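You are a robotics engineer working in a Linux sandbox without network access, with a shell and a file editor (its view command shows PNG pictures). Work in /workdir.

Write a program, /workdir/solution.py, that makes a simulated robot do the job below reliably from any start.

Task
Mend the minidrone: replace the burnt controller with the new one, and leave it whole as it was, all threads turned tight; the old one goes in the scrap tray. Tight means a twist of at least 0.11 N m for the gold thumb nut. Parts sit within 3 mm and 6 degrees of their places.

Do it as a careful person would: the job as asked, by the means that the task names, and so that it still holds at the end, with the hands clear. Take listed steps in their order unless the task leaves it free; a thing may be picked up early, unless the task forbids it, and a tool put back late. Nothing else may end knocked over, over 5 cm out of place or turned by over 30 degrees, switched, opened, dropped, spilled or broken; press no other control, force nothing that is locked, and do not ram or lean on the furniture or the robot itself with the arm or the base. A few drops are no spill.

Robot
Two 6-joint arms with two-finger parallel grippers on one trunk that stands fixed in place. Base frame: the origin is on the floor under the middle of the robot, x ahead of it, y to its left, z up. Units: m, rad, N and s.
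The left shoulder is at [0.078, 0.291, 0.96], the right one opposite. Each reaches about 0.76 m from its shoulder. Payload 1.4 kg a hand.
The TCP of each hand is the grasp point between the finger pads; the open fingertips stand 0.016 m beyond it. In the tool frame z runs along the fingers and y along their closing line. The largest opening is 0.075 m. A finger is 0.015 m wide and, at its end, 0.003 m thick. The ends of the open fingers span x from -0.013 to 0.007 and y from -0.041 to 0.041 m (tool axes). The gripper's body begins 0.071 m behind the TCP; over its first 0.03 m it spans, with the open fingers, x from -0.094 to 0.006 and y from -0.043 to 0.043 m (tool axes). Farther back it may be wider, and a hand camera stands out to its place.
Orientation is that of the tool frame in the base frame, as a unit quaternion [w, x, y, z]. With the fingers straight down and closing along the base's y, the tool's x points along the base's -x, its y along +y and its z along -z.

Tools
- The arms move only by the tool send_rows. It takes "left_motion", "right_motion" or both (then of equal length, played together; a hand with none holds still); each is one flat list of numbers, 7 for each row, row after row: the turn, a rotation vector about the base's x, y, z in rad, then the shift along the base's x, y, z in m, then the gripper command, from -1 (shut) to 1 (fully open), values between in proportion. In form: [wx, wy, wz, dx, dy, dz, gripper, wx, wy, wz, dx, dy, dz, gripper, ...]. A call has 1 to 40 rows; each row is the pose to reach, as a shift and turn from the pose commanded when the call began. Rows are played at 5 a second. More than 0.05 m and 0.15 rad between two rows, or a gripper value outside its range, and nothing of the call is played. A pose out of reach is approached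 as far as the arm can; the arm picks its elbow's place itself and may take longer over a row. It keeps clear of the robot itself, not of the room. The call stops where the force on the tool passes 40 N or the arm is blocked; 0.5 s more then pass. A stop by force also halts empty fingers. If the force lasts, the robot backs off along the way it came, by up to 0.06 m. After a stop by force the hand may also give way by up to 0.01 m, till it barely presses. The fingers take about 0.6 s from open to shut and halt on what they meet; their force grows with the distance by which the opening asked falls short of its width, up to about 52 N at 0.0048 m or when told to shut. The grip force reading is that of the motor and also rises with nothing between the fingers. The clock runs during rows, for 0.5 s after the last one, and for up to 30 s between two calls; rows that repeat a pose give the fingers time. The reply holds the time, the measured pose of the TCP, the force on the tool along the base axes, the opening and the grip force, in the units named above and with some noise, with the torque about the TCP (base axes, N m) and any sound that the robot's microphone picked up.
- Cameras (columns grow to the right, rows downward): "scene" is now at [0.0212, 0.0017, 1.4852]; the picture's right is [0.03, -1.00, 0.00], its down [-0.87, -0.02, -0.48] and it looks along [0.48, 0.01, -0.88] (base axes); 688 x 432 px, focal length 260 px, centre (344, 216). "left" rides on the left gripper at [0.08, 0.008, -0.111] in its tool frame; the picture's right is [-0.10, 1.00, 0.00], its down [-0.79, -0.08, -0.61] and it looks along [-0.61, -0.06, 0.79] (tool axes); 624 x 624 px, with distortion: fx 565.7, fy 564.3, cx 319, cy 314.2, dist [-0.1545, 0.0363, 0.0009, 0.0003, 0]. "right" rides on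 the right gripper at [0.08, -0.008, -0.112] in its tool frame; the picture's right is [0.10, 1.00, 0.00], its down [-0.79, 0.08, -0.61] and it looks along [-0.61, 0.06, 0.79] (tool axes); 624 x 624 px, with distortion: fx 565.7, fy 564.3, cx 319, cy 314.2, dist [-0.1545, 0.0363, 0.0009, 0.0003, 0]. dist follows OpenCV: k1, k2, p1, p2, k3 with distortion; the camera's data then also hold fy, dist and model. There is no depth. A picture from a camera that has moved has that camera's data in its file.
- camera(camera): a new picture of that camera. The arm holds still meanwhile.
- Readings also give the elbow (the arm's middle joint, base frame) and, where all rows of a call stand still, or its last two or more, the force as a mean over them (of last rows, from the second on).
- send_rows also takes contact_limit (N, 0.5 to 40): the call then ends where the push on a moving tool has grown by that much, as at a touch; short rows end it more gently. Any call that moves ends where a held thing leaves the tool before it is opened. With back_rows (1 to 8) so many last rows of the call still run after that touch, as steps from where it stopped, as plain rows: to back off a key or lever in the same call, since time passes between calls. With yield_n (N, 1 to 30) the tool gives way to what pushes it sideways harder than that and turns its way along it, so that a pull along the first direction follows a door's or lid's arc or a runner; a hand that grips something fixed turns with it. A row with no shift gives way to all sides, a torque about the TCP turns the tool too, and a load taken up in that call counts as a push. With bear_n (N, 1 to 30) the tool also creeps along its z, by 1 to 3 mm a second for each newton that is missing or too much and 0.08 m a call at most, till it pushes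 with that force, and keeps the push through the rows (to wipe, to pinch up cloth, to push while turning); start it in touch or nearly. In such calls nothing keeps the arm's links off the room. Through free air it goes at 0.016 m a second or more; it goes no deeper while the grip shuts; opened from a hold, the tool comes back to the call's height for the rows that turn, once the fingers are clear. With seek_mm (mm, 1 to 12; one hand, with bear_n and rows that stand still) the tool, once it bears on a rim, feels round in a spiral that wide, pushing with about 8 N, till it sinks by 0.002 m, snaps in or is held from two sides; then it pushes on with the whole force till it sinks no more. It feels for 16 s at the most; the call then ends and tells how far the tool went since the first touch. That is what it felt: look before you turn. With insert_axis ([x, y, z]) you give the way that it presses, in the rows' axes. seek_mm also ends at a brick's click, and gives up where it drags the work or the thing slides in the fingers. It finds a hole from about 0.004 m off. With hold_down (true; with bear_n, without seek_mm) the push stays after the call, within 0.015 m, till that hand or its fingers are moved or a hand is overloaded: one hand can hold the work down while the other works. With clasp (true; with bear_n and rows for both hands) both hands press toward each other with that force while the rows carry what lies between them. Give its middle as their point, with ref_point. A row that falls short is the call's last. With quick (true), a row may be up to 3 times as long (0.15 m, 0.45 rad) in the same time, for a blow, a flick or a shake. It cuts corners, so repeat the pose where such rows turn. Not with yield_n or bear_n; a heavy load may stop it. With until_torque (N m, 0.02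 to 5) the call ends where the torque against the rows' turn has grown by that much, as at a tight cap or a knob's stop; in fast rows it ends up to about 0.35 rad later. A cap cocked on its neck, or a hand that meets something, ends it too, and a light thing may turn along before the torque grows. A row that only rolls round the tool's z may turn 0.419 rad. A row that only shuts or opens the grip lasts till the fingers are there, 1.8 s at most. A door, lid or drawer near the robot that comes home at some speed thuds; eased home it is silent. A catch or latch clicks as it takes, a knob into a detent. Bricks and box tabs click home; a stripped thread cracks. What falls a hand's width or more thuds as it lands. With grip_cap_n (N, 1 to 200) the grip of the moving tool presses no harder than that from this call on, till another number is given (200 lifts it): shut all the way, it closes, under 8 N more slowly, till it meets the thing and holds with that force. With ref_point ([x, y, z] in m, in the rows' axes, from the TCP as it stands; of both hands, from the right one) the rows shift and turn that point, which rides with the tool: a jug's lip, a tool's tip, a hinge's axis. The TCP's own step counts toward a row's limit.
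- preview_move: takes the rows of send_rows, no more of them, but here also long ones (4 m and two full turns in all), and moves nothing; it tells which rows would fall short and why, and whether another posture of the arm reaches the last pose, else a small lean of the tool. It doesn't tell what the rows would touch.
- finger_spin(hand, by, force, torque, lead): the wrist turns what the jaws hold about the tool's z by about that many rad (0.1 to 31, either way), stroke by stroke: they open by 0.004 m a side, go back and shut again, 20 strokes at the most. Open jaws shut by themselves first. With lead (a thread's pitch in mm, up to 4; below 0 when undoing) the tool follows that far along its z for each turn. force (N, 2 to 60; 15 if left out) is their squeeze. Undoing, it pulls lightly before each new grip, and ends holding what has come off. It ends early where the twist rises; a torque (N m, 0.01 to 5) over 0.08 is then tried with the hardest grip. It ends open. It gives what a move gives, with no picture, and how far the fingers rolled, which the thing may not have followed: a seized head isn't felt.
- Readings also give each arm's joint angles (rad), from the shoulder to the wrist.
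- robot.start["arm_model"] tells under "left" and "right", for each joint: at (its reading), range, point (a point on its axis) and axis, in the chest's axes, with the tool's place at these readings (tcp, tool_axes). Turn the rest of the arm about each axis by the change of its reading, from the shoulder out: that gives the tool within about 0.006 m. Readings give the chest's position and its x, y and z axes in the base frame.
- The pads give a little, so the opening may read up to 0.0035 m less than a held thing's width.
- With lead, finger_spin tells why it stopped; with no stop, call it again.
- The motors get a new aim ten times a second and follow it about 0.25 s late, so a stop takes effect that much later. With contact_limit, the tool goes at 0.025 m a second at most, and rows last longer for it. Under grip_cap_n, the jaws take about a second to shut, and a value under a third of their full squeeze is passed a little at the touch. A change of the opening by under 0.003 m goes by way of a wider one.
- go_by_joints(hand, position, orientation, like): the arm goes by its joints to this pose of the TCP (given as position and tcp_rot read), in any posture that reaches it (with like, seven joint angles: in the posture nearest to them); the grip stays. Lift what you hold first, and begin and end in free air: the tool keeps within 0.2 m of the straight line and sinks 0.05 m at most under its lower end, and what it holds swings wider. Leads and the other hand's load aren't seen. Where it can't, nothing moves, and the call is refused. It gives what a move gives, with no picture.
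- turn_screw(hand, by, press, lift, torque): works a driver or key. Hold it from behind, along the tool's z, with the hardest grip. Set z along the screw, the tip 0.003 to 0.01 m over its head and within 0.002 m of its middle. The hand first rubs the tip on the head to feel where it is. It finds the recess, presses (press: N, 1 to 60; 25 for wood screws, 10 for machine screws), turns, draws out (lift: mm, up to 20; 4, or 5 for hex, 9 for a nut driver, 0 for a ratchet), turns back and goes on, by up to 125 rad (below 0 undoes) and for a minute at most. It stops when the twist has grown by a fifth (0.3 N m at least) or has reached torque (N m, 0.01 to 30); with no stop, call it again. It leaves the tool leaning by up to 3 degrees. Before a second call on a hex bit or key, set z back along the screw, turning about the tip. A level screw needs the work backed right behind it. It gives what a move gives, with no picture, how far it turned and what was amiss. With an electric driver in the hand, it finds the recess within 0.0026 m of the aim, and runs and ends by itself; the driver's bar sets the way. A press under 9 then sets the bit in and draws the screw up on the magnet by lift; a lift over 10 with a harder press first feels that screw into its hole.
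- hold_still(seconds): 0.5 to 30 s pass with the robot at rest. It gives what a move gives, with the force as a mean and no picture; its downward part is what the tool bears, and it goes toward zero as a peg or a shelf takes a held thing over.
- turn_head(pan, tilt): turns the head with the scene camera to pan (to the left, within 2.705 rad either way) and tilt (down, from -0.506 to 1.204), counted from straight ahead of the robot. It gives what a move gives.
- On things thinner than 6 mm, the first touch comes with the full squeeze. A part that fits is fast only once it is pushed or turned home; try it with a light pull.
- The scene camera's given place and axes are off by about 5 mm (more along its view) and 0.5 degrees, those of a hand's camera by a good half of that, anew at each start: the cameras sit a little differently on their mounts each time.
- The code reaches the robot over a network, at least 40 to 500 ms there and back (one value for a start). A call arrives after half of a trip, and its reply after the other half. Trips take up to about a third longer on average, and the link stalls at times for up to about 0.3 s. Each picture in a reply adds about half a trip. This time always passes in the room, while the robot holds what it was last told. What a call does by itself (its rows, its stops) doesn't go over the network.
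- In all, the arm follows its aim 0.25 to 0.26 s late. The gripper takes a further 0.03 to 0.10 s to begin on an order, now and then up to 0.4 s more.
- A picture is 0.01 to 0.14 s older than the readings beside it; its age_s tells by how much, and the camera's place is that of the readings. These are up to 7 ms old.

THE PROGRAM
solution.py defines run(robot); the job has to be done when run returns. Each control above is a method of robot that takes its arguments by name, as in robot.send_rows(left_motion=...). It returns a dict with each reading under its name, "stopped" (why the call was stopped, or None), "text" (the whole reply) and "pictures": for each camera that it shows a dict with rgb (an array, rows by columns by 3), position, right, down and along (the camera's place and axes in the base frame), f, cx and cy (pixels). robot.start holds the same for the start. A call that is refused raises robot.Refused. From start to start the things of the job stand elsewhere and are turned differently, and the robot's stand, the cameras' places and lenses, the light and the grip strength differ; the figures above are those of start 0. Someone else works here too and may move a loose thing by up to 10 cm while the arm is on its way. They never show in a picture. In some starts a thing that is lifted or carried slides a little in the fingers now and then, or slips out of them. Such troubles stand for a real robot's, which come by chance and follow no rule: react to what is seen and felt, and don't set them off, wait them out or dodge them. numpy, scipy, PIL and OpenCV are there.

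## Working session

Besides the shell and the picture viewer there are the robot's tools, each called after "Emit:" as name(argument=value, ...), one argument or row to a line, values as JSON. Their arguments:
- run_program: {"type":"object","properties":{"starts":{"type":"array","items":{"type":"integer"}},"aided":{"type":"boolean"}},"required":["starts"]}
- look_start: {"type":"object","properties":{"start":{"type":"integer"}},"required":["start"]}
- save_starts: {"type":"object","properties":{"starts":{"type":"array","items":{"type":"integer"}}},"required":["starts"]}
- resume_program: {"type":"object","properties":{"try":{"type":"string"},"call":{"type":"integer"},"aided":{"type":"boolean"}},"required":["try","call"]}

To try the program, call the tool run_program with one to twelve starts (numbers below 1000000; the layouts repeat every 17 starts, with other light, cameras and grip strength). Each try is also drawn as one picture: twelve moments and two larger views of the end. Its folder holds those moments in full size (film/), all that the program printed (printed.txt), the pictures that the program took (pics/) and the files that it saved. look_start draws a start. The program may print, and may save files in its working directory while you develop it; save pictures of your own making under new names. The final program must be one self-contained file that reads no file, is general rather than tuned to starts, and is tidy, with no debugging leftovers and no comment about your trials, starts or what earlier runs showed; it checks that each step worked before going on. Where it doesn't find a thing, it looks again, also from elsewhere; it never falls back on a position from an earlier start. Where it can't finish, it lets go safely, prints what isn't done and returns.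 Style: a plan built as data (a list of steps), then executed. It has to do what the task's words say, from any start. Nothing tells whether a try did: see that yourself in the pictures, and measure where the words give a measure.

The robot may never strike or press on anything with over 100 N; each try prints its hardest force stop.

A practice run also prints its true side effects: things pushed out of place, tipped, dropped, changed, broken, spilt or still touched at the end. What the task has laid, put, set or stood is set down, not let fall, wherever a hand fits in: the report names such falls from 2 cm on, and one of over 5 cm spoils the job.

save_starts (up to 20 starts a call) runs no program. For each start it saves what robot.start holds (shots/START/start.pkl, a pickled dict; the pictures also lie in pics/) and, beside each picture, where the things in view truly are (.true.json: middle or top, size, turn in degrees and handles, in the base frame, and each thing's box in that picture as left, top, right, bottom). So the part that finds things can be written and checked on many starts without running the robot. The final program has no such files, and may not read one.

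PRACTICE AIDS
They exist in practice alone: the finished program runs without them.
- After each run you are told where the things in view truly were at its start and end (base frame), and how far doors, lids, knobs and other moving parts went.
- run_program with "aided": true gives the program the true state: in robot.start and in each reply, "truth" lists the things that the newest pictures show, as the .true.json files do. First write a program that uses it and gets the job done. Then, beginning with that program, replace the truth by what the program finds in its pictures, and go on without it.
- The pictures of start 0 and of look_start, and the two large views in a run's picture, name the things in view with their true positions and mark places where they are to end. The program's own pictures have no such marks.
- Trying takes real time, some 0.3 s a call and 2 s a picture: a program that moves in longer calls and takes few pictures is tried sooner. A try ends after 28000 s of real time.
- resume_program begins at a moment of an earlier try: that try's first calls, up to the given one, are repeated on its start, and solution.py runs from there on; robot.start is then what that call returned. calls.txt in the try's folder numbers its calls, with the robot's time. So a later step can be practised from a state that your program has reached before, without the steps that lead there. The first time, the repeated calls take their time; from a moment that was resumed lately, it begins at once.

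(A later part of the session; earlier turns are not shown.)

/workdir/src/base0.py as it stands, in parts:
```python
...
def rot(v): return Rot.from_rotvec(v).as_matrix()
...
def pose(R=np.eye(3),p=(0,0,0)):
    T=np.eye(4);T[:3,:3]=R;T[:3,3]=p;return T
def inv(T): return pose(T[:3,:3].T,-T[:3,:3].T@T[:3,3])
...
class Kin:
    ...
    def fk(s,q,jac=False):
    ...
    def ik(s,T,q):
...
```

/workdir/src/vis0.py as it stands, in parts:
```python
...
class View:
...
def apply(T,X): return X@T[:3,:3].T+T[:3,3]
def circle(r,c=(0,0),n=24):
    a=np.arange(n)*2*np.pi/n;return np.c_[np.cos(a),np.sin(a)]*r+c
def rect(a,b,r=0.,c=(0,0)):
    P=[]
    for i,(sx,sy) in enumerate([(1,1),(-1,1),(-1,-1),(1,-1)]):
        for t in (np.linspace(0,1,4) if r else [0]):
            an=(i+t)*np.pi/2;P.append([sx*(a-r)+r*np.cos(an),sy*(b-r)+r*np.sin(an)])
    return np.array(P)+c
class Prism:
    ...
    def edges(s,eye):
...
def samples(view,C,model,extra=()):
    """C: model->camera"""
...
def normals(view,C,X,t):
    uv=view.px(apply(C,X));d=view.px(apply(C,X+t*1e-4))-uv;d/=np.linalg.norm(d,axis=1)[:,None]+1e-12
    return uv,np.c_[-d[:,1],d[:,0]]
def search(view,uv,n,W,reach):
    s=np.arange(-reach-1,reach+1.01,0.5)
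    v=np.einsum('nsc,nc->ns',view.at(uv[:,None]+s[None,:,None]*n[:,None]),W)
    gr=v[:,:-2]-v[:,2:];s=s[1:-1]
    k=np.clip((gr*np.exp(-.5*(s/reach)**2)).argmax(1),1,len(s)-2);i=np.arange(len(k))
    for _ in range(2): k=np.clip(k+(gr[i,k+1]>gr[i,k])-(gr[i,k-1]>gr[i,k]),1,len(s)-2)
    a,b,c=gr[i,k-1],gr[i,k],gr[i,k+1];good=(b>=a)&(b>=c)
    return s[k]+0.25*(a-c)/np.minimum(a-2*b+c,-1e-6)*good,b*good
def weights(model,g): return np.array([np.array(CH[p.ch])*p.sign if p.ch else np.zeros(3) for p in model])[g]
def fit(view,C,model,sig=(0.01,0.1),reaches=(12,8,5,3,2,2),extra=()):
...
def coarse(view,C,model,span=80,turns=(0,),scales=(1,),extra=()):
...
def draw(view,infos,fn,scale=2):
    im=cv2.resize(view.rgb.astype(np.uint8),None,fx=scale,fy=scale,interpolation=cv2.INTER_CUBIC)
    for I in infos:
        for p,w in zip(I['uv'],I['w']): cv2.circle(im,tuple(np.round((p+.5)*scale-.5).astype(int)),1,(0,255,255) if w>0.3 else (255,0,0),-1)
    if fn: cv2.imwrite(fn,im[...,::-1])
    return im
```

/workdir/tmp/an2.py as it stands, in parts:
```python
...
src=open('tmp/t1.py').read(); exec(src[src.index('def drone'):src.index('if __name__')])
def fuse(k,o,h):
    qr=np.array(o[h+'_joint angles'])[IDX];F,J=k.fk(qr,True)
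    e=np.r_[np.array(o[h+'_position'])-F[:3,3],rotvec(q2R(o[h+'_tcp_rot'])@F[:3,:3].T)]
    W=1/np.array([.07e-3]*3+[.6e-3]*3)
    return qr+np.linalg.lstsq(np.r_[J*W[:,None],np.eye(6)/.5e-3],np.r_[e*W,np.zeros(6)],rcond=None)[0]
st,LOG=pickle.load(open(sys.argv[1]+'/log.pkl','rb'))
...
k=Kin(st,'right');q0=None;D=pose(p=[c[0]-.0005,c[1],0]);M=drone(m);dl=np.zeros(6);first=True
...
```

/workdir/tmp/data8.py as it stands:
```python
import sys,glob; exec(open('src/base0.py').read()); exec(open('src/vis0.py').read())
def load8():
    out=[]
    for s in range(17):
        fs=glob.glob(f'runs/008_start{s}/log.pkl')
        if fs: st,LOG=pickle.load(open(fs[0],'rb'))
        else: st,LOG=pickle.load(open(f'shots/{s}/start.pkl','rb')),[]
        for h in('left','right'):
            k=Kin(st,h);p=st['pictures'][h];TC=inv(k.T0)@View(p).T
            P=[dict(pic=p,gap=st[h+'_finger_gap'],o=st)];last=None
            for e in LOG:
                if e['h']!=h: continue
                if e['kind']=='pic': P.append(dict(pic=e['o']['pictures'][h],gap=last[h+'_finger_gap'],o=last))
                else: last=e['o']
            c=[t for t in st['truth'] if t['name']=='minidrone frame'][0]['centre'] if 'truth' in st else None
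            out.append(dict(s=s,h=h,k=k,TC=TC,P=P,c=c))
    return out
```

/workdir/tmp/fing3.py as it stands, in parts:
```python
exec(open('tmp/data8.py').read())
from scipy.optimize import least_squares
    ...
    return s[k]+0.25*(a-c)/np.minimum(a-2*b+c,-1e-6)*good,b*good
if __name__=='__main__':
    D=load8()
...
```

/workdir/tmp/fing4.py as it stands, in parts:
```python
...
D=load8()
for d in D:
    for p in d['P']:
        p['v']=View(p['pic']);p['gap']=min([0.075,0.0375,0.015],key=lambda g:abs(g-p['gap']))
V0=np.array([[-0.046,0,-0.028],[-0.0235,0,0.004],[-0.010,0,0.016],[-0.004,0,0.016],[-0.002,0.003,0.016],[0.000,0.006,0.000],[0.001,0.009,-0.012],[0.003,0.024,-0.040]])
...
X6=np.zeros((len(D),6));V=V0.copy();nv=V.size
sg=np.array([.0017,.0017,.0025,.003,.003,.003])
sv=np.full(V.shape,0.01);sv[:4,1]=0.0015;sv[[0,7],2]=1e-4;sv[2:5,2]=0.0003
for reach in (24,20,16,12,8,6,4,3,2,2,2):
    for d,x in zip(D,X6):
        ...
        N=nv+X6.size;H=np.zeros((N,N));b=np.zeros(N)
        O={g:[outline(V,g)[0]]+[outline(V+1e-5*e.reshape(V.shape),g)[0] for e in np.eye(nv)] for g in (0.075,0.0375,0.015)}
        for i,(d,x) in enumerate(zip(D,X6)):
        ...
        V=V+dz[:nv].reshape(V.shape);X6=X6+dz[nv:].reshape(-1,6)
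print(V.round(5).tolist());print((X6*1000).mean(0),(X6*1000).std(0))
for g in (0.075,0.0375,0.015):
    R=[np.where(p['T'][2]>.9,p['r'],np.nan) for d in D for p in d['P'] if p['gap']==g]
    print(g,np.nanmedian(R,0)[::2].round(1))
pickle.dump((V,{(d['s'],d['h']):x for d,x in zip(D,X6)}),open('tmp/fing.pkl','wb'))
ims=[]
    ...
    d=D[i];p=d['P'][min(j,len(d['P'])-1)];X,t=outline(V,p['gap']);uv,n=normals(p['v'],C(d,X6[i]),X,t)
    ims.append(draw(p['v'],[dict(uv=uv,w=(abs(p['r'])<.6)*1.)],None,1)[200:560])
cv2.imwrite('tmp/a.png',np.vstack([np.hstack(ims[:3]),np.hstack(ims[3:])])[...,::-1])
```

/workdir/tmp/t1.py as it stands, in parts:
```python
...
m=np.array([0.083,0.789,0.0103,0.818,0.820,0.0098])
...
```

View /workdir/tmp/a.png

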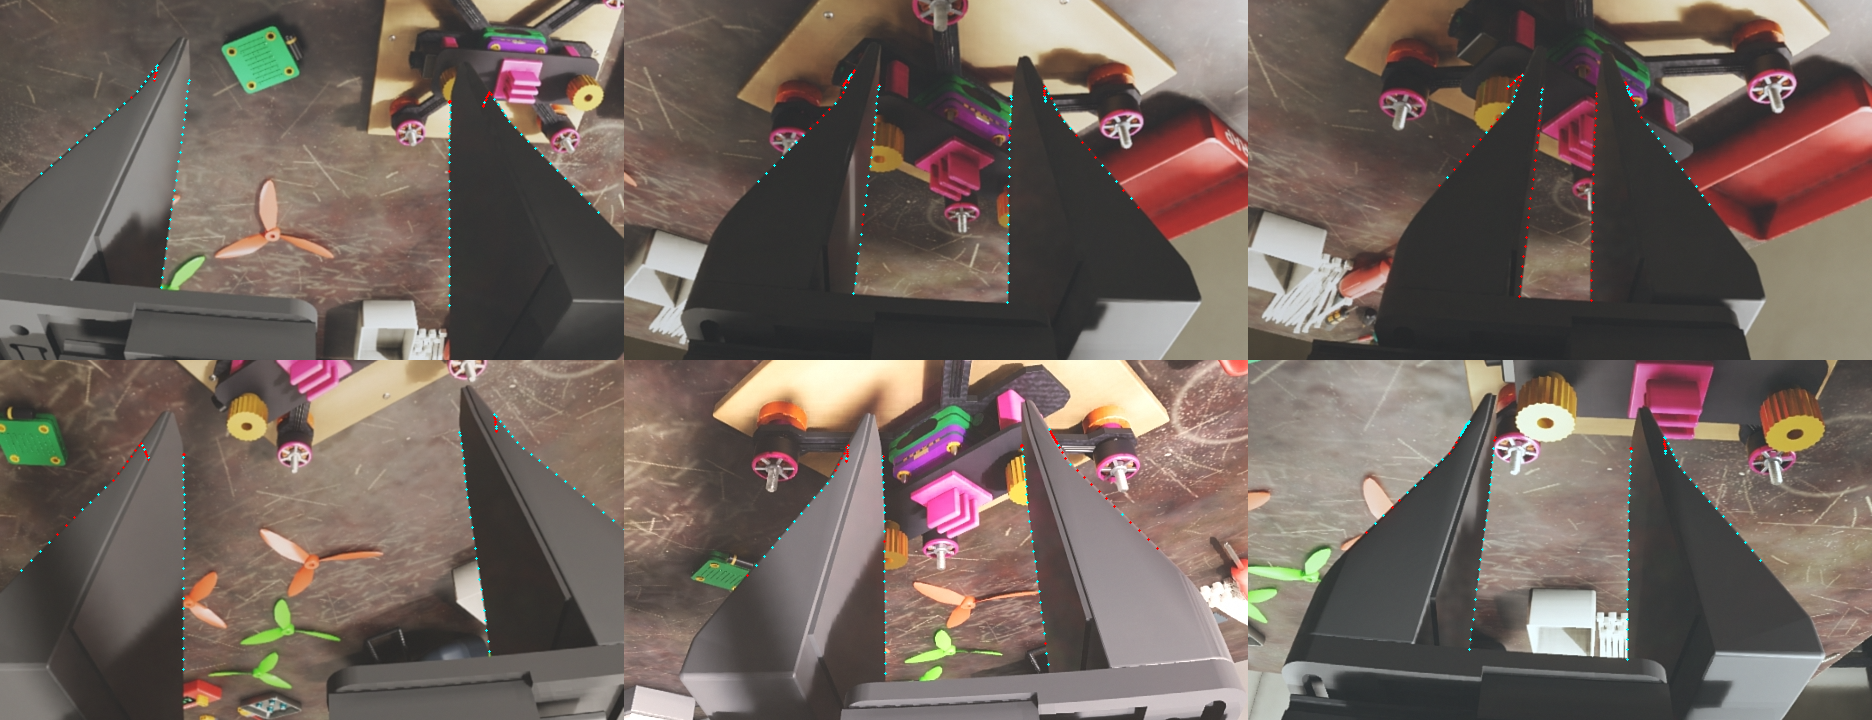

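```bash
cd /workdir; sed -i 's/^SEG=.*/SEG=[(0,1,16),(1,2,8),(2,3,4),(3,4,2),(5,6,8),(6,7,6),(7,8,12)]/' tmp/fing3.py
python3 - <<'E'
s=open('/workdir/tmp/fing4.py').read()
import re
s=re.sub(r"V0=np.array\(.*\n","V0=np.array([[-0.048,0.0024,-0.028],[-0.0195,0.0005,0.004],[-0.0082,0.0004,0.016],[0.002,0.0007,0.016],[0.002,0.0025,0.016],[0.002,0.003,0.015],[0.0047,0.0056,0.001],[0.0053,0.0077,-0.0104],[0.0056,0.0198,-0.040]])\n",s,1)
s=s.replace("sv[[0,7],2]=1e-4;sv[2:5,2]=0.0003","sv[[0,8],2]=1e-4;sv[2:7,2]=0.00005;sv[3:6,1]=0.0002;sv[3:7,0]=0.002")
s=s.replace("for reach in (24,20,16,12,8,6,4,3,2,2,2):","X6=np.array([pickle.load(open('tmp/fing.pkl','rb'))[1][(d['s'],d['h'])] for d in D])\nfor reach in (12,10,8,6,4,3,2,2,2):")
s=s.replace("pickle.dump((V,{(d['s'],d['h']):x for d,x in zip(D,X6)}),open('tmp/fing.pkl','wb'))","pickle.dump((V,{(d['s'],d['h']):x for d,x in zip(D,X6)}),open('tmp/fing2.pkl','wb'))")
s=s.replace("ims.append(draw(p['v'],[dict(uv=uv,w=(abs(p['r'])<.6)*1.)],None,1)[200:560])","ims.append(draw(p['v'],[dict(uv=uv,w=(abs(p['r'])<.6)*1.)],None,2)[440:760,240:1040])")
s=s.replace("np.vstack([np.hstack(ims[:3]),np.hstack(ims[3:])])","np.hstack([np.vstack(ims[:3]),np.vstack(ims[3:])])")
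s=s.replace("np.nanmedian(R,0)[::2].round(1)","np.nanmedian(R,0)[20:56].round(1)")
open('/workdir/tmp/fing4.py','w').write(s)
E
python3 -W ignore tmp/fing4.py
```

```text
[[-0.0459, 0.00227, -0.028], [-0.01894, 0.0005, 0.0022], [-0.00605, 0.00041, 0.01602], [0.00206, 0.00039, 0.01601], [0.00114, 0.0025, 0.016], [0.00538, 0.00319, 0.015], [0.00527, 0.00575, 0.001], [0.00572, 0.00773, -0.01213], [0.00606, 0.01903, -0.04]]
[-0.194   0.6756 -1.7322 -0.3127 -0.3036  0.0823] [1.3917 1.3962 3.3679 1.2862 1.2656 2.4182]
0.075 [-0.  -0.  -0.  -0.  -0.   0.   0.   0.  -1.8 -0.2 -0.2 -0.1 -0.1 -0.2 -0.2 -0.1 -0.  -0.  -0.1 -0.1 -0.1 -0.3 -0.1  0.  -0.  -0.  -0.  -0.1 -0.   0.  -0.   0.1  0.   0.   0.   0.1]
0.0375 [-0.1  0.1 -0.   0.1 -0.   0.  -0.1 -0.1  0.1  1.   0.2  0.2  0.2  0.3  0.2  0.1  0.2  0.2  0.3  0.3  0.3  0.3  0.3  0.6  0.3  0.4  0.5  0.4  0.4  0.2  0.5  0.5  0.5  0.6  0.4  0.5]
0.015 [ nan  nan  nan  nan  nan  nan  nan  nan  1.5  nan -0.3 -0.  -0.3 -0.  -0.3 -0.3 -0.2 -0.6 -0.7 -0.7 -0.6 -0.4 -0.3 -0.1 -0.3 -0.3 -0.4 -0.3 -0.2 -0.1 -0.1 -0.3 -0.1 -0.1 -0.3 -0.1]<stdin>:3: DeprecationWarning: 'count' is passed as positional argument
```

View /workdir/tmp/a.png

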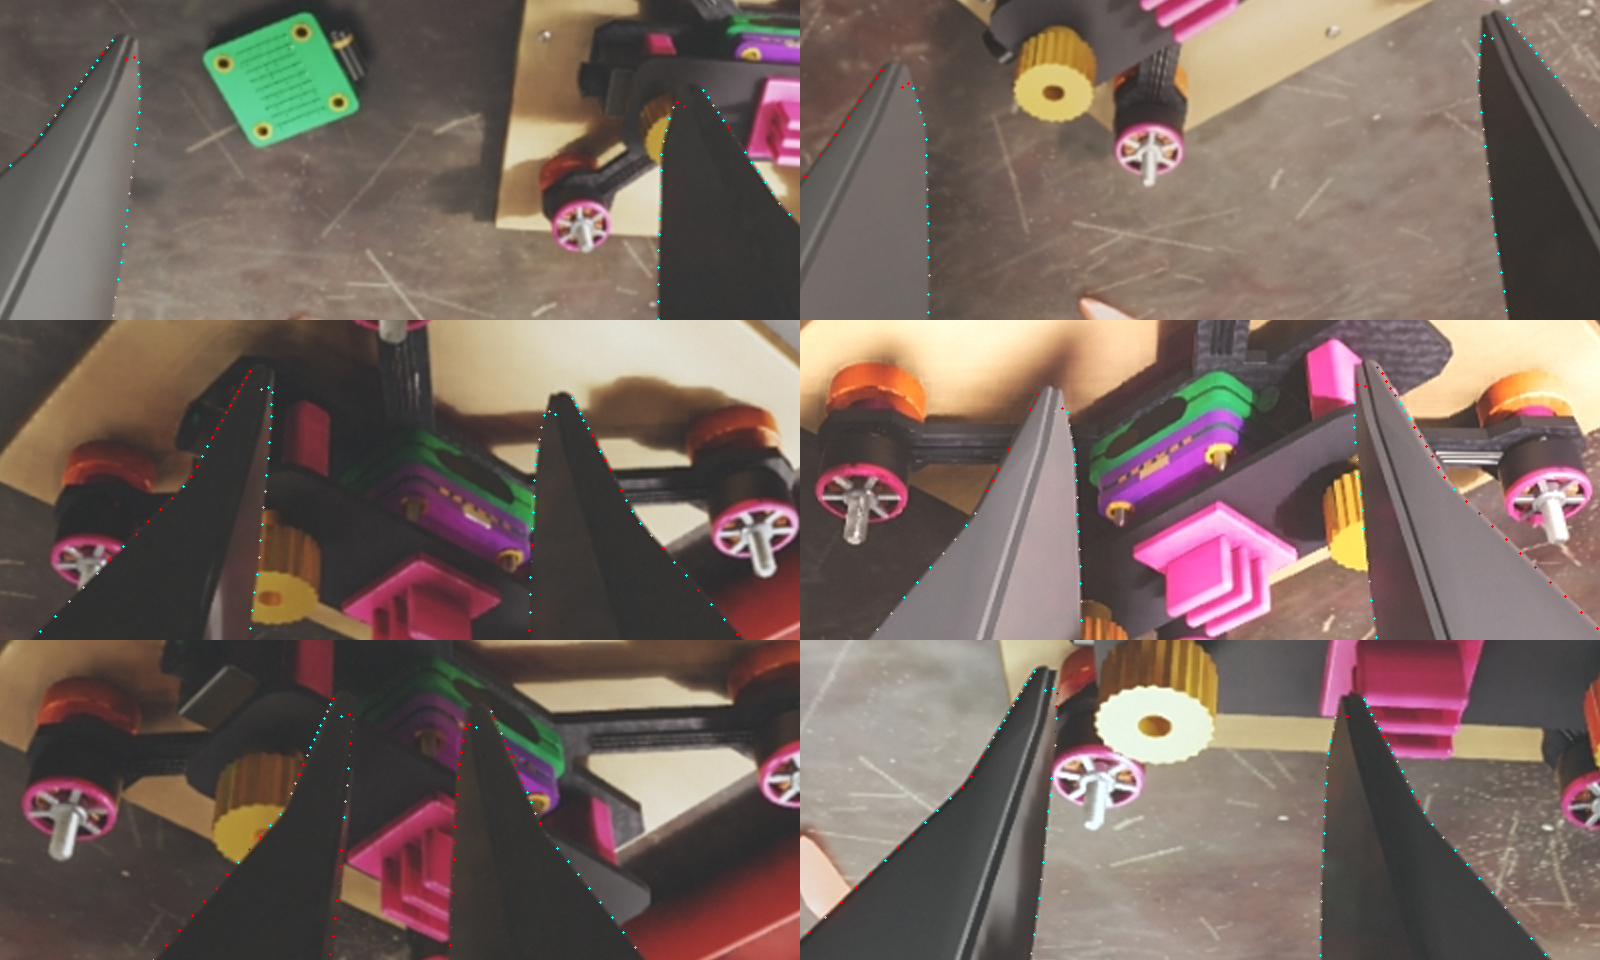

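```bash
cd /workdir; python3 - <<'E'
s=open('/workdir/tmp/fing4.py').read()
s=s.replace("[-0.0082,0.0004,0.016],[0.002,0.0007,0.016],[0.002,0.0025,0.016],[0.002,0.003,0.015]","[-0.007,0.0004,0.016],[0.006,0.0007,0.016],[0.006,0.0025,0.016],[0.006,0.003,0.015]")
s=s.replace("sv[[0,8],2]=1e-4;sv[2:7,2]=0.00005;","sv[[0,8],2]=1e-4;sv[[2,3,4,5,6],2]=0.00001;")
s=s.replace("X6=np.array([pickle.load(open('tmp/fing.pkl','rb'))[1][(d['s'],d['h'])] for d in D])","X6=np.array([pickle.load(open('tmp/fing.pkl','rb'))[1][(d['s'],d['h'])] for d in D])")
s=s.replace("print(V.round(5).tolist());","print(V.round(5).tolist());print((X6[::2]*1000).mean(0),(X6[1::2]*1000).mean(0));")
open('/workdir/tmp/fing4.py','w').write(s)
E
python3 -W ignore tmp/fing4.py; python3 - <<'E'
import pickle,numpy as np
V,X=pickle.load(open('/workdir/tmp/fing2.pkl','rb'))
for s in range(17): print(s,(X[s,'left']*1000).round(1),(X[s,'right']*1000).round(1))
E
```

```text
[[-0.04572, 0.00227, -0.028], [-0.01883, 0.0005, 0.00213], [-0.00589, 0.00041, 0.016], [0.00464, 0.0004, 0.016], [0.0056, 0.0025, 0.016], [0.00553, 0.00318, 0.015], [0.0054, 0.00575, 0.001], [0.00589, 0.00772, -0.01222], [0.00619, 0.01902, -0.04]]
[ 0.0725  0.5888 -1.7366 -0.055   0.0602 -0.6003] [-0.4625  0.5925 -1.9529 -0.4759 -0.6592  0.8225]
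[-0.195   0.5906 -1.8447 -0.2655 -0.2995  0.1111] [1.3921 1.3987 3.3681 1.3828 1.2791 2.4321]
0.075 [-0.  -0.  -0.  -0.   0.   0.   0.   0.  -0.   0.  -0.2 -0.2 -0.1 -0.2 -0.1 -0.1 -0.  -0.  -0.1 -0.1 -0.2 -0.3 -0.1  0.   0.  -0.  -0.  -0.  -0.   0.   0.   0.   0.1 -0.   0.   0.1]
0.0375 [-0.1  0.1 -0.   0.1 -0.   0.  -0.2 -0.3 -0.1 -0.1  0.3  0.2  0.2  0.3  0.2  0.1  0.2  0.2  0.4  0.3  0.3  0.2  0.2  0.6  0.3  0.4  0.5  0.4  0.4  0.2  0.4  0.4  0.5  0.6  0.6  0.5]
0.015 [ nan  nan  nan  nan  nan  nan  nan  nan  0.2 -0.  -0.1  0.1 -0.3 -0.1 -0.1 -0.2 -0.1 -0.6 -0.7 -0.6 -0.6 -0.4 -0.2 -0.1 -0.3 -0.4 -0.3 -0.2 -0.2 -0.2 -0.2 -0.3 -0.2 -0.1 -0.2 -0.1]
0 [-0.4  0.4 -0.2 -1.7 -0.   0.1] [-2.1 -0.1 -3.4  0.6 -2.4 -1.4]
1 [-1.8 -0.1 -6.3  0.9 -1.4  1.2] [-1.2 -0.3 -9.3 -0.3 -0.6 -0.9]
2 [-2.   1.7  2.8 -0.3 -0.4  1.2] [-2.1  1.5 -1.  -2.7 -1.9 -0. ]
3 [-0.1 -0.5 -1.9 -0.1 -1.3 -1.8] [ 1.7 -1.4 -4.4 -2.3  0.3  1.8]
4 [ 0.2  0.2 -1.1 -1.2  0.9  4.2] [ 0.9  0.2  2.6 -1.2  0.5  0.4]
5 [ 0.9  0.7  0.6 -2.1  1.3  1.5] [ 0.6  1.4 -7.5 -3.8 -0.8  0.4]
6 [ 0.2  3.9 -3.7 -1.4  0.4  1. ] [-2.8  0.5 -3.8 -0.2 -3.4 -1.1]
7 [-0.8 -1.6 -4.3  1.5 -0.3 -3.4] [ 0.   1.6  2.   1.1  1.2 -1.9]
8 [ 2.9  0.1 -3.4 -0.1  1.7 -2.3] [-0.  -0.1  0.3 -1.5 -0.2  2.4]
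9 [-0.8  1.2 -2.6  0.2 -0.1 -0.9] [ 1.   2.  -4.8  0.4 -0.7  3.4]
10 [ 1.3  1.2  4.6  0.4  0.8 -2.1] [ 1.   1.5 -5.2 -0.8 -3.3 -2.6]
11 [ 1.7 -0.3 -2.6  2.7  1.  -3.4] [-0.8  3.9  0.5  1.8 -1.3  5.1]
12 [-0.4 -0.5 -0.2 -1.1 -0.5 -1.9] [ 0.2  1.6  7.2  1.5  0.8 -2.5]
13 [-0.9 -1.1 -4.7  0.4  1.1  2.9] [-3.  -0.  -0.  -0.2  1.   4.5]
14 [ 2.5  1.3 -2.4 -0.   0.2 -5. ] [ 0.2  0.2 -1.3  1.   0.1  2.1]
15 [-0.4 -0.4  0.1  1.6 -1.5 -0.7] [-1.4 -0.7 -0.7 -1.2 -1.5  1.4]
16 [-0.9  3.8 -4.3 -0.4 -1.1 -0.6] [-0.1 -1.6 -4.4 -0.2  1.1  2.9]
```

View /workdir/tmp/a.png

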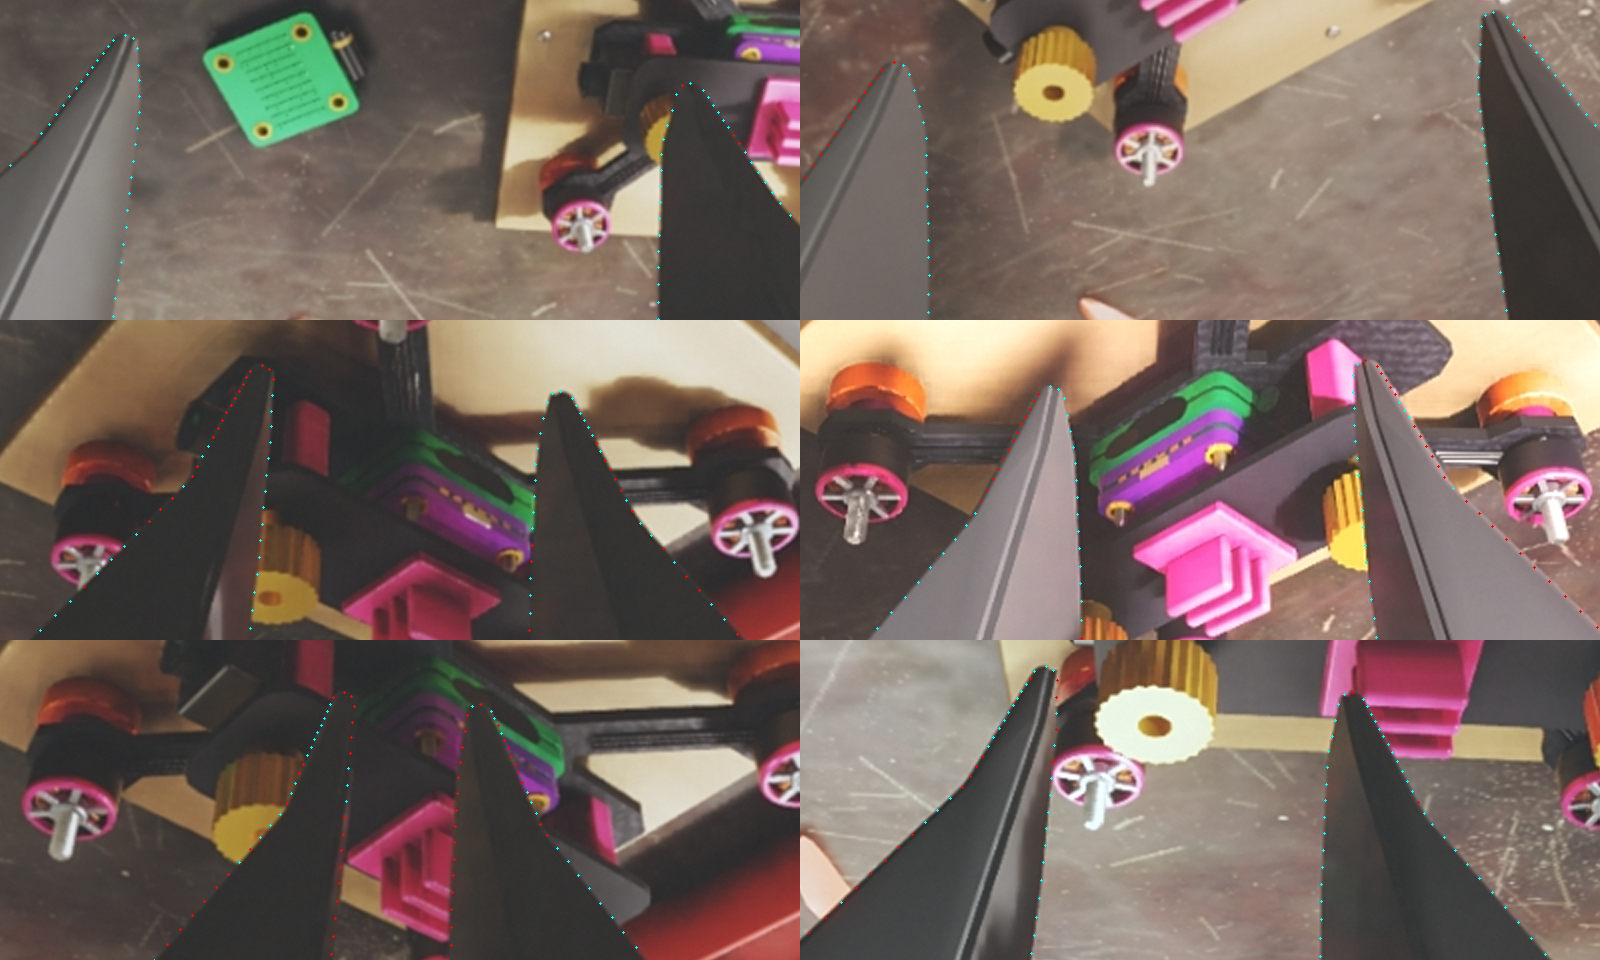

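```bash
cd /workdir; python3 - <<'E'
s=open('/workdir/tmp/fing4.py').read()
s=s.replace("for d in D:\n    for p in d['P']:\n        p['v']","GS=[round(float(np.mean([p['gap'] for d in D for p in d['P'] if abs(p['gap']-g)<.003])),5) for g in (0.075,0.0375,0.015)];print(GS)\nfor d in D:\n    for p in d['P']:\n        p['v']")
s=s.replace("min([0.075,0.0375,0.015],","min(GS,").replace("for g in (0.075,0.0375,0.015)}","for g in GS}").replace("for g in (0.075,0.0375,0.015):","for g in GS:")
s=s.replace("sg=np.array([.0017,.0017,.0025,.003,.003,.003])","sg=np.array([.0014,.0014,.003,.0025,.0025,.0025])")
open('/workdir/tmp/fing4.py','w').write(s)
E
python3 -W ignore tmp/fing4.py
```

```text
[0.07498, 0.03786, 0.01501]
[[-0.04515, 0.00197, -0.028], [-0.01809, 0.00015, 0.00205], [-0.00526, 0.0001, 0.016], [0.00508, 0.00012, 0.016], [0.00609, 0.0025, 0.016], [0.00575, 0.00305, 0.015], [0.00572, 0.00552, 0.001], [0.00596, 0.00761, -0.0116], [0.00615, 0.0193, -0.04]]
[ 0.0414  0.1298 -0.8691  0.081  -0.1546 -0.7301] [-0.5069  0.1287 -1.0281 -0.3072 -0.0435  1.0013]
[-0.2328  0.1293 -0.9486 -0.1131 -0.0991  0.1356] [1.3979 1.388  3.3695 1.3079 1.2833 2.3502]
0.07498 [-0.  -0.  -0.  -0.  -0.1 -0.1  0.   0.   0.   0.  -0.1 -0.1 -0.1 -0.2 -0.1 -0.1 -0.1 -0.1 -0.  -0.2 -0.1 -0.1 -0.2 -0.   0.   0.  -0.  -0.  -0.   0.  -0.   0.   0.   0.1  0.   0. ]
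0.03786 [ 0.   0.1  0.   0.1  0.1  0.1 -0.  -0.1 -0.  -0.1  0.   0.   0.2  0.   0.  -0.1  0.  -0.  -0.  -0.  -0.   0.   0.   0.2  0.1 -0.   0.1 -0.   0.   0.1  0.1  0.2  0.1  0.2  0.1  0. ]
0.01501 [ nan  nan  nan  nan  nan  nan  nan  nan  0.2 -0.2  0.2  0.3  0.2 -0.5  0.1  0.1  0.1 -0.1 -0.1 -0.1 -0.1 -0.   0.1  0.   0.  -0.1 -0.1 -0.  -0.1 -0.  -0.  -0.1 -0.1 -0.  -0.   0. ]
```

```bash
cd /workdir; cat > tmp/ba1.py <<'E'
exec(open('tmp/data8.py').read())
src=open('tmp/an2.py').read(); exec(src[src.index('def fuse'):src.index('st,LOG=')])
FV,FX=pickle.load(open('tmp/fing2.pkl','rb'))
from scipy.spatial import ConvexHull
def finger_planes(gap,grow=0.001):
    out=[]
    for sy in(1,-1):
        for pts in ([[-.0053,0,.016],[.006,0,.016],[-.0053,.003,.016],[.006,.003,.016],[-.031,0,-.012],[.006,0,-.012],[.006,.0077,-.012],[-.031,.0077,-.012]],
                    [[-.031,0,-.012],[.006,0,-.012],[.006,.0077,-.012],[-.031,.0077,-.012],[-.08,0,-.07],[.006,0,-.07],[.006,.032,-.07],[-.08,.032,-.07]]):
            out.append(ConvexHull((np.array(pts)+[0,gap/2,0])*[1,sy,1]).equations-[0,0,0,grow])
    out.append(ConvexHull([[x,y,z] for x in(-.1,.012) for y in(-.1,.1) for z in(-.058,-.1)]).equations)
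    return out
def incam(planes,TC): return [p@TC for p in planes]
NAMES='wood woodz ringr ringz0 ringz1 mx my nutr nutz footr footz screw screwr'.split()
m0=dict(zip(NAMES,[0.083,0.789,0.0103,0.818,0.820,0.058,0.058,0.0098,0.853,0.0115,0.796,0.076,0.002]))
def drone(m):
    M=[Prism('wood',rect(m['wood'],m['wood']),0.780,m['woodz'],'wood',mode='top',step=0.0033)]
    for sx in (-1,1):
        for sy in (-1,1):
            c=(sx*m['mx'],sy*m['my'])
            M+=[Prism('ring',circle(m['ringr'],c),m['ringz0'],m['ringz1'],'pink',step=.004),Prism('motor',circle(0.0095,c),0.80,m['ringz0']-0.001),Prism('foot',circle(0.012,c),0.789,0.80),Prism('shaft',circle(.0025,c,8),.82,.832)]
    M+=[Prism('canopy',rect(0.018,0.054),0.80,0.834),Prism('fins',rect(.008,.008),.834,.852)]+[Prism('nut',circle(m['nutr'],(0,y)),m['nutz'],m['nutz'],'gold',mode='top',step=.004) for y in(-0.042,0.042)]
    M+=[Prism('nutb',circle(.0099,(0,y)),.841,m['nutz']-.0005) for y in(-.042,.042)]
    return M
if __name__=='__main__':
    D=[d for d in load8() if len(d['P'])>1];M=drone(m0);OBS=[]
    for d in D:
        x=FX[d['s'],d['h']];TC=d['TC']@pose(rot(x[3:]),x[:3]);k=d['k'];W=pose(p=[d['c'][0]-.0005,d['c'][1],0]);dl=np.zeros(6);out=[]
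        for j,p in enumerate(d['P'][1:]):
            v=View(p['pic']);q=k.ik(v.T@inv(d['TC']),fuse(k,p['o'],d['h']));C=inv(k.fk(q+dl)@TC)@W;ex=incam(finger_planes(p['gap']),TC)
            C=coarse(v,C,M,span=80 if j==0 else 40,turns=(-.08,-.04,0,.04,.08),scales=(.93,1,1.07),extra=ex)
            C,I=fit(v,C,M,extra=ex);qt=k.ik(W@inv(C)@inv(TC),q)
            good=I['w'].sum()/len(I['w'])
            if qt is not None and good>.35: dl=qt-q
            out.append(good);OBS.append(dict(s=d['s'],h=d['h'],j=j,pic=p['pic'],C=C,ex=ex,good=good,q=q,TC=TC,W=W,k=k,dl=dl))
        print(d['s'],d['h'],np.round(out,2))
    pickle.dump([{k:v for k,v in o.items() if k!='k'} for o in OBS],open('tmp/obs8.pkl','wb'))
    ims=[]
    for o in OBS[7:13]:
        v=View(o['pic']);C,I=fit(v,o['C'],M,reaches=(2,),extra=o['ex']);ims.append(draw(v,[I],None,1)[:480])
    cv2.imwrite('tmp/a.png',np.vstack([np.hstack(ims[:3]),np.hstack(ims[3:])])[...,::-1])
E
time python3 tmp/ba1.py
```

```text
0 left [0.37 0.42 0.37 0.3  0.31 0.47 0.39]
1 left [0.34 0.26 0.31 0.38 0.3  0.36 0.4 ]
1 right [0.42 0.38 0.37 0.38 0.36 0.45 0.31]
2 right [0.39 0.35 0.27 0.29 0.43 0.47 0.29]
3 right [0.34 0.31 0.19 0.27 0.36 0.35 0.21]
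5 left [0.41 0.39 0.39 0.37 0.3  0.46 0.33]
5 right [0.45 0.35 0.29 0.38 0.38 0.48 0.32]
7 left [0.39 0.35 0.39 0.34 0.35 0.53 0.4 ]
7 right [0.46 0.4  0.34 0.38 0.48 0.55 0.53]
9 right [0.37 0.29 0.32 0.33 0.39 0.58 0.37]
10 right [0.39 0.32 0.31 0.28 0.4  0.38 0.45]
11 left [0.33 0.29 0.3  0.17 0.22 0.41 0.34]
11 right [0.42 0.36 0.32 0.35 0.37 0.44 0.31]
12 left [0.39 0.35 0.37 0.41 0.43 0.46 0.36]
12 right [0.41 0.34 0.2  0.33 0.42 0.46 0.23]
13 right [0.43 0.4  0.28 0.3  0.46 0.43 0.3 ]
14 left [0.23 0.19 0.34 0.16 0.3  0.3  0.24]
real	0m7.738s
user	0m7.426s
sys	0m0.485s
```

View /workdir/tmp/a.png

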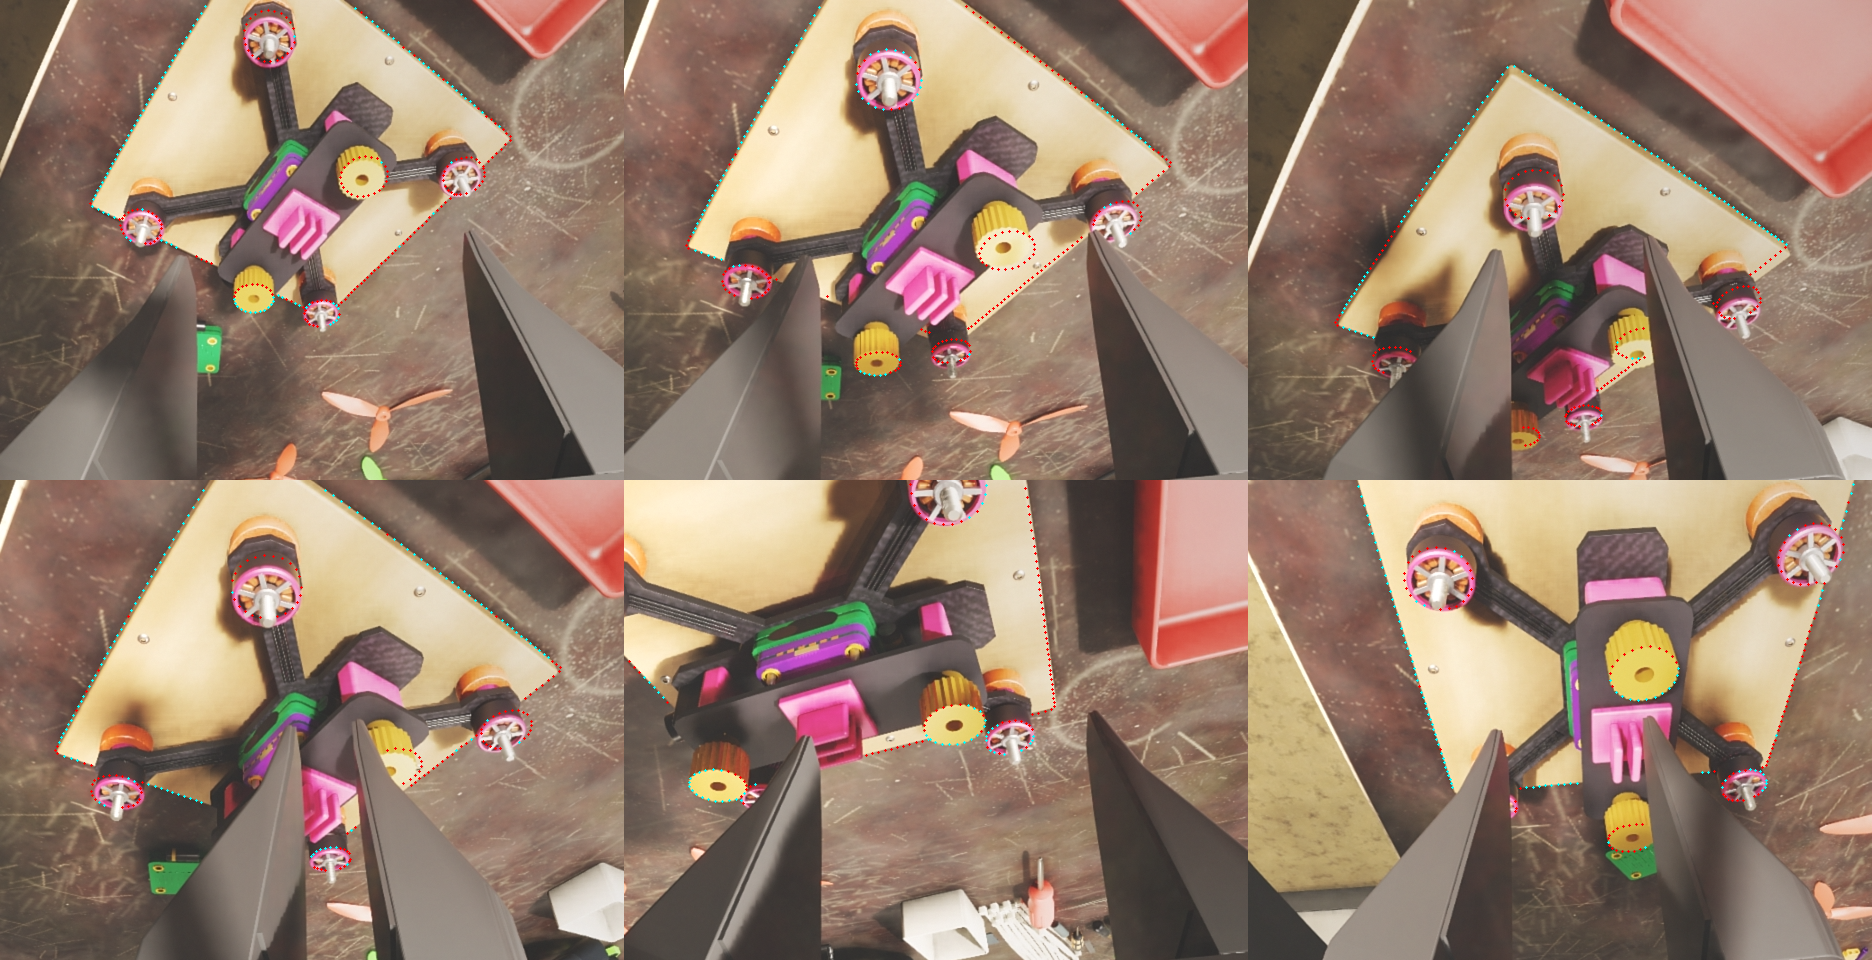

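```bash
cd /workdir; sed -i "s/0.780,m\['woodz'\],'wood',mode='top'/m['woodz0'],m['woodz'],'wood',mode='sil'/; s/^NAMES=.*/NAMES='wood woodz woodz0 ringr ringz0 ringz1 mx my nutr nutz'.split()/; s/^m0=dict.*/m0=dict(zip(NAMES,[0.083,0.788,0.780,0.0103,0.818,0.820,0.058,0.058,0.0098,0.853]))/" tmp/ba1.py; python3 tmp/ba1.py | tail -3
cat > tmp/balib.py <<'E'
def ba(OBS,build,m,free,reaches=(4,3,2,2,2),sig=0.002,quiet=False):
    """shared parameters + a pose for each picture"""
    m=dict(m);mi=dict(m);nf=len(free)
    for o in OBS: o.setdefault('v',None)
    for reach in reaches:
        M=build(m);Ms=[build({**m,k:m[k]+1e-6}) for k in free];H=np.diag(np.full(nf,1/sig**2));b=np.array([m[k]-mi[k] for k in free])/sig**2;tot=[];G={}
        for o in OBS:
            v=View(o['pic']);o['C'],I=fit(v,o['C'],M,reaches=(reach,reach),extra=o['ex'],sig=o.get('sig',(.01,.1)));C=o['C'];eye=inv(C)[:3,3]
            al=lambda M:np.concatenate([p.edges(eye)[0] for p in M if p.ch])
            A=al(M);key={tuple(a):i for i,a in enumerate(A.round(9))}
            X,t,g=samples(v,C,M,o['ex']);uv,n=normals(v,C,X,t);off,st=search(v,uv,n,weights(M,g),reach);ix=np.array([key[tuple(a)] for a in X.round(9)])
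            w=np.clip((st-2)/8,0,1)/(1+(off/(reach/3))**2)**2;r0=-off
            cols=[]
            for Mk in Ms:
                Ak=al(Mk)
                if len(Ak)!=len(A): cols.append(0*r0);continue
                d=Ak[ix]-X;d[np.abs(d).max(1)>1e-4]=0
                cols.append(((v.px(apply(C,X+d))-uv)*n).sum(1)/1e-6)
            Xc=apply(C,X);ctr=Xc.mean(0)
            cols+=[((v.px(Xc+1e-6*e)-uv)*n).sum(1)/1e-6 for e in np.eye(3)]+[((v.px(Xc+1e-6*np.cross(e,Xc-ctr))-uv)*n).sum(1)/1e-6 for e in np.eye(3)]
            J=np.array(cols).T;h=J.T@(J*w[:,None]);h[nf:,nf:]+=np.diag(1/np.repeat(o.get('sig',(.01,.1)),3)**2);bb=J.T@(w*r0);K=h[:nf,nf:]@np.linalg.inv(h[nf:,nf:])
            H+=h[:nf,:nf]-K@h[nf:,:nf];b+=bb[:nf]-K@bb[nf:];o['good']=I['w'].sum()/len(I['w']);o['I']=I;tot.append(o['good'])
            for gi,wi in zip(g,w): G.setdefault(M[gi].name,[]).append(wi)
        dz=-np.linalg.solve(H,b)
        for k,d in zip(free,dz): m[k]+=d
    sd=np.sqrt(np.diag(np.linalg.inv(H)))
    print('good',np.round(np.percentile(tot,[0,10,50,90]),2),{k:round(float(np.mean(v)),2) for k,v in G.items()})
    print(', '.join('%s=%.5f'%(k,m[k])+('(%.2f)'%(s*1000) if s>1e-4 else '') for k,s in zip(free,sd)))
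    return m
def sheet(OBS,fn='tmp/a.png',cols=3,scale=1,crop=(0,0,624,480)):
    l,t,r,b=[int(c*scale) for c in crop];ims=[draw(View(o['pic']),[o['I']],None,scale)[t:b,l:r] for o in OBS]
    while len(ims)%cols: ims.append(0*ims[0])
    cv2.imwrite(fn,np.vstack([np.hstack(ims[i:i+cols]) for i in range(0,len(ims),cols)])[...,::-1])
E
cat > tmp/ba2.py <<'E'
src=open('tmp/ba1.py').read(); exec(src[:src.index('if __name__')]); exec(open('tmp/balib.py').read())
OBS=pickle.load(open('tmp/obs8.pkl','rb'))
m=ba(OBS,drone,m0,[k for k in NAMES if k!='nutz'],reaches=(5,4,3,3,2,2))
pickle.dump(OBS,open('tmp/obs8b.pkl','wb'))
sheet(OBS[7:13])
E
time python3 tmp/ba2.py
```

```text
12 right [0.44 0.41 0.33 0.41 0.46 0.38 0.3 ]
13 right [0.4  0.36 0.34 0.35 0.5  0.44 0.32]
14 left [0.29 0.27 0.44 0.3  0.26 0.28 0.42]
good [0.26 0.34 0.49 0.61] {'wood': 0.56, 'ring': 0.57, 'nut': 0.49}
wood=0.08384, woodz=0.78811, woodz0=0.78079, ringr=0.01051, ringz0=0.81843, ringz1=0.82046, mx=0.05802, my=0.05803, nutr=0.00988
real	0m14.216s
user	0m13.455s
sys	0m0.912s
```

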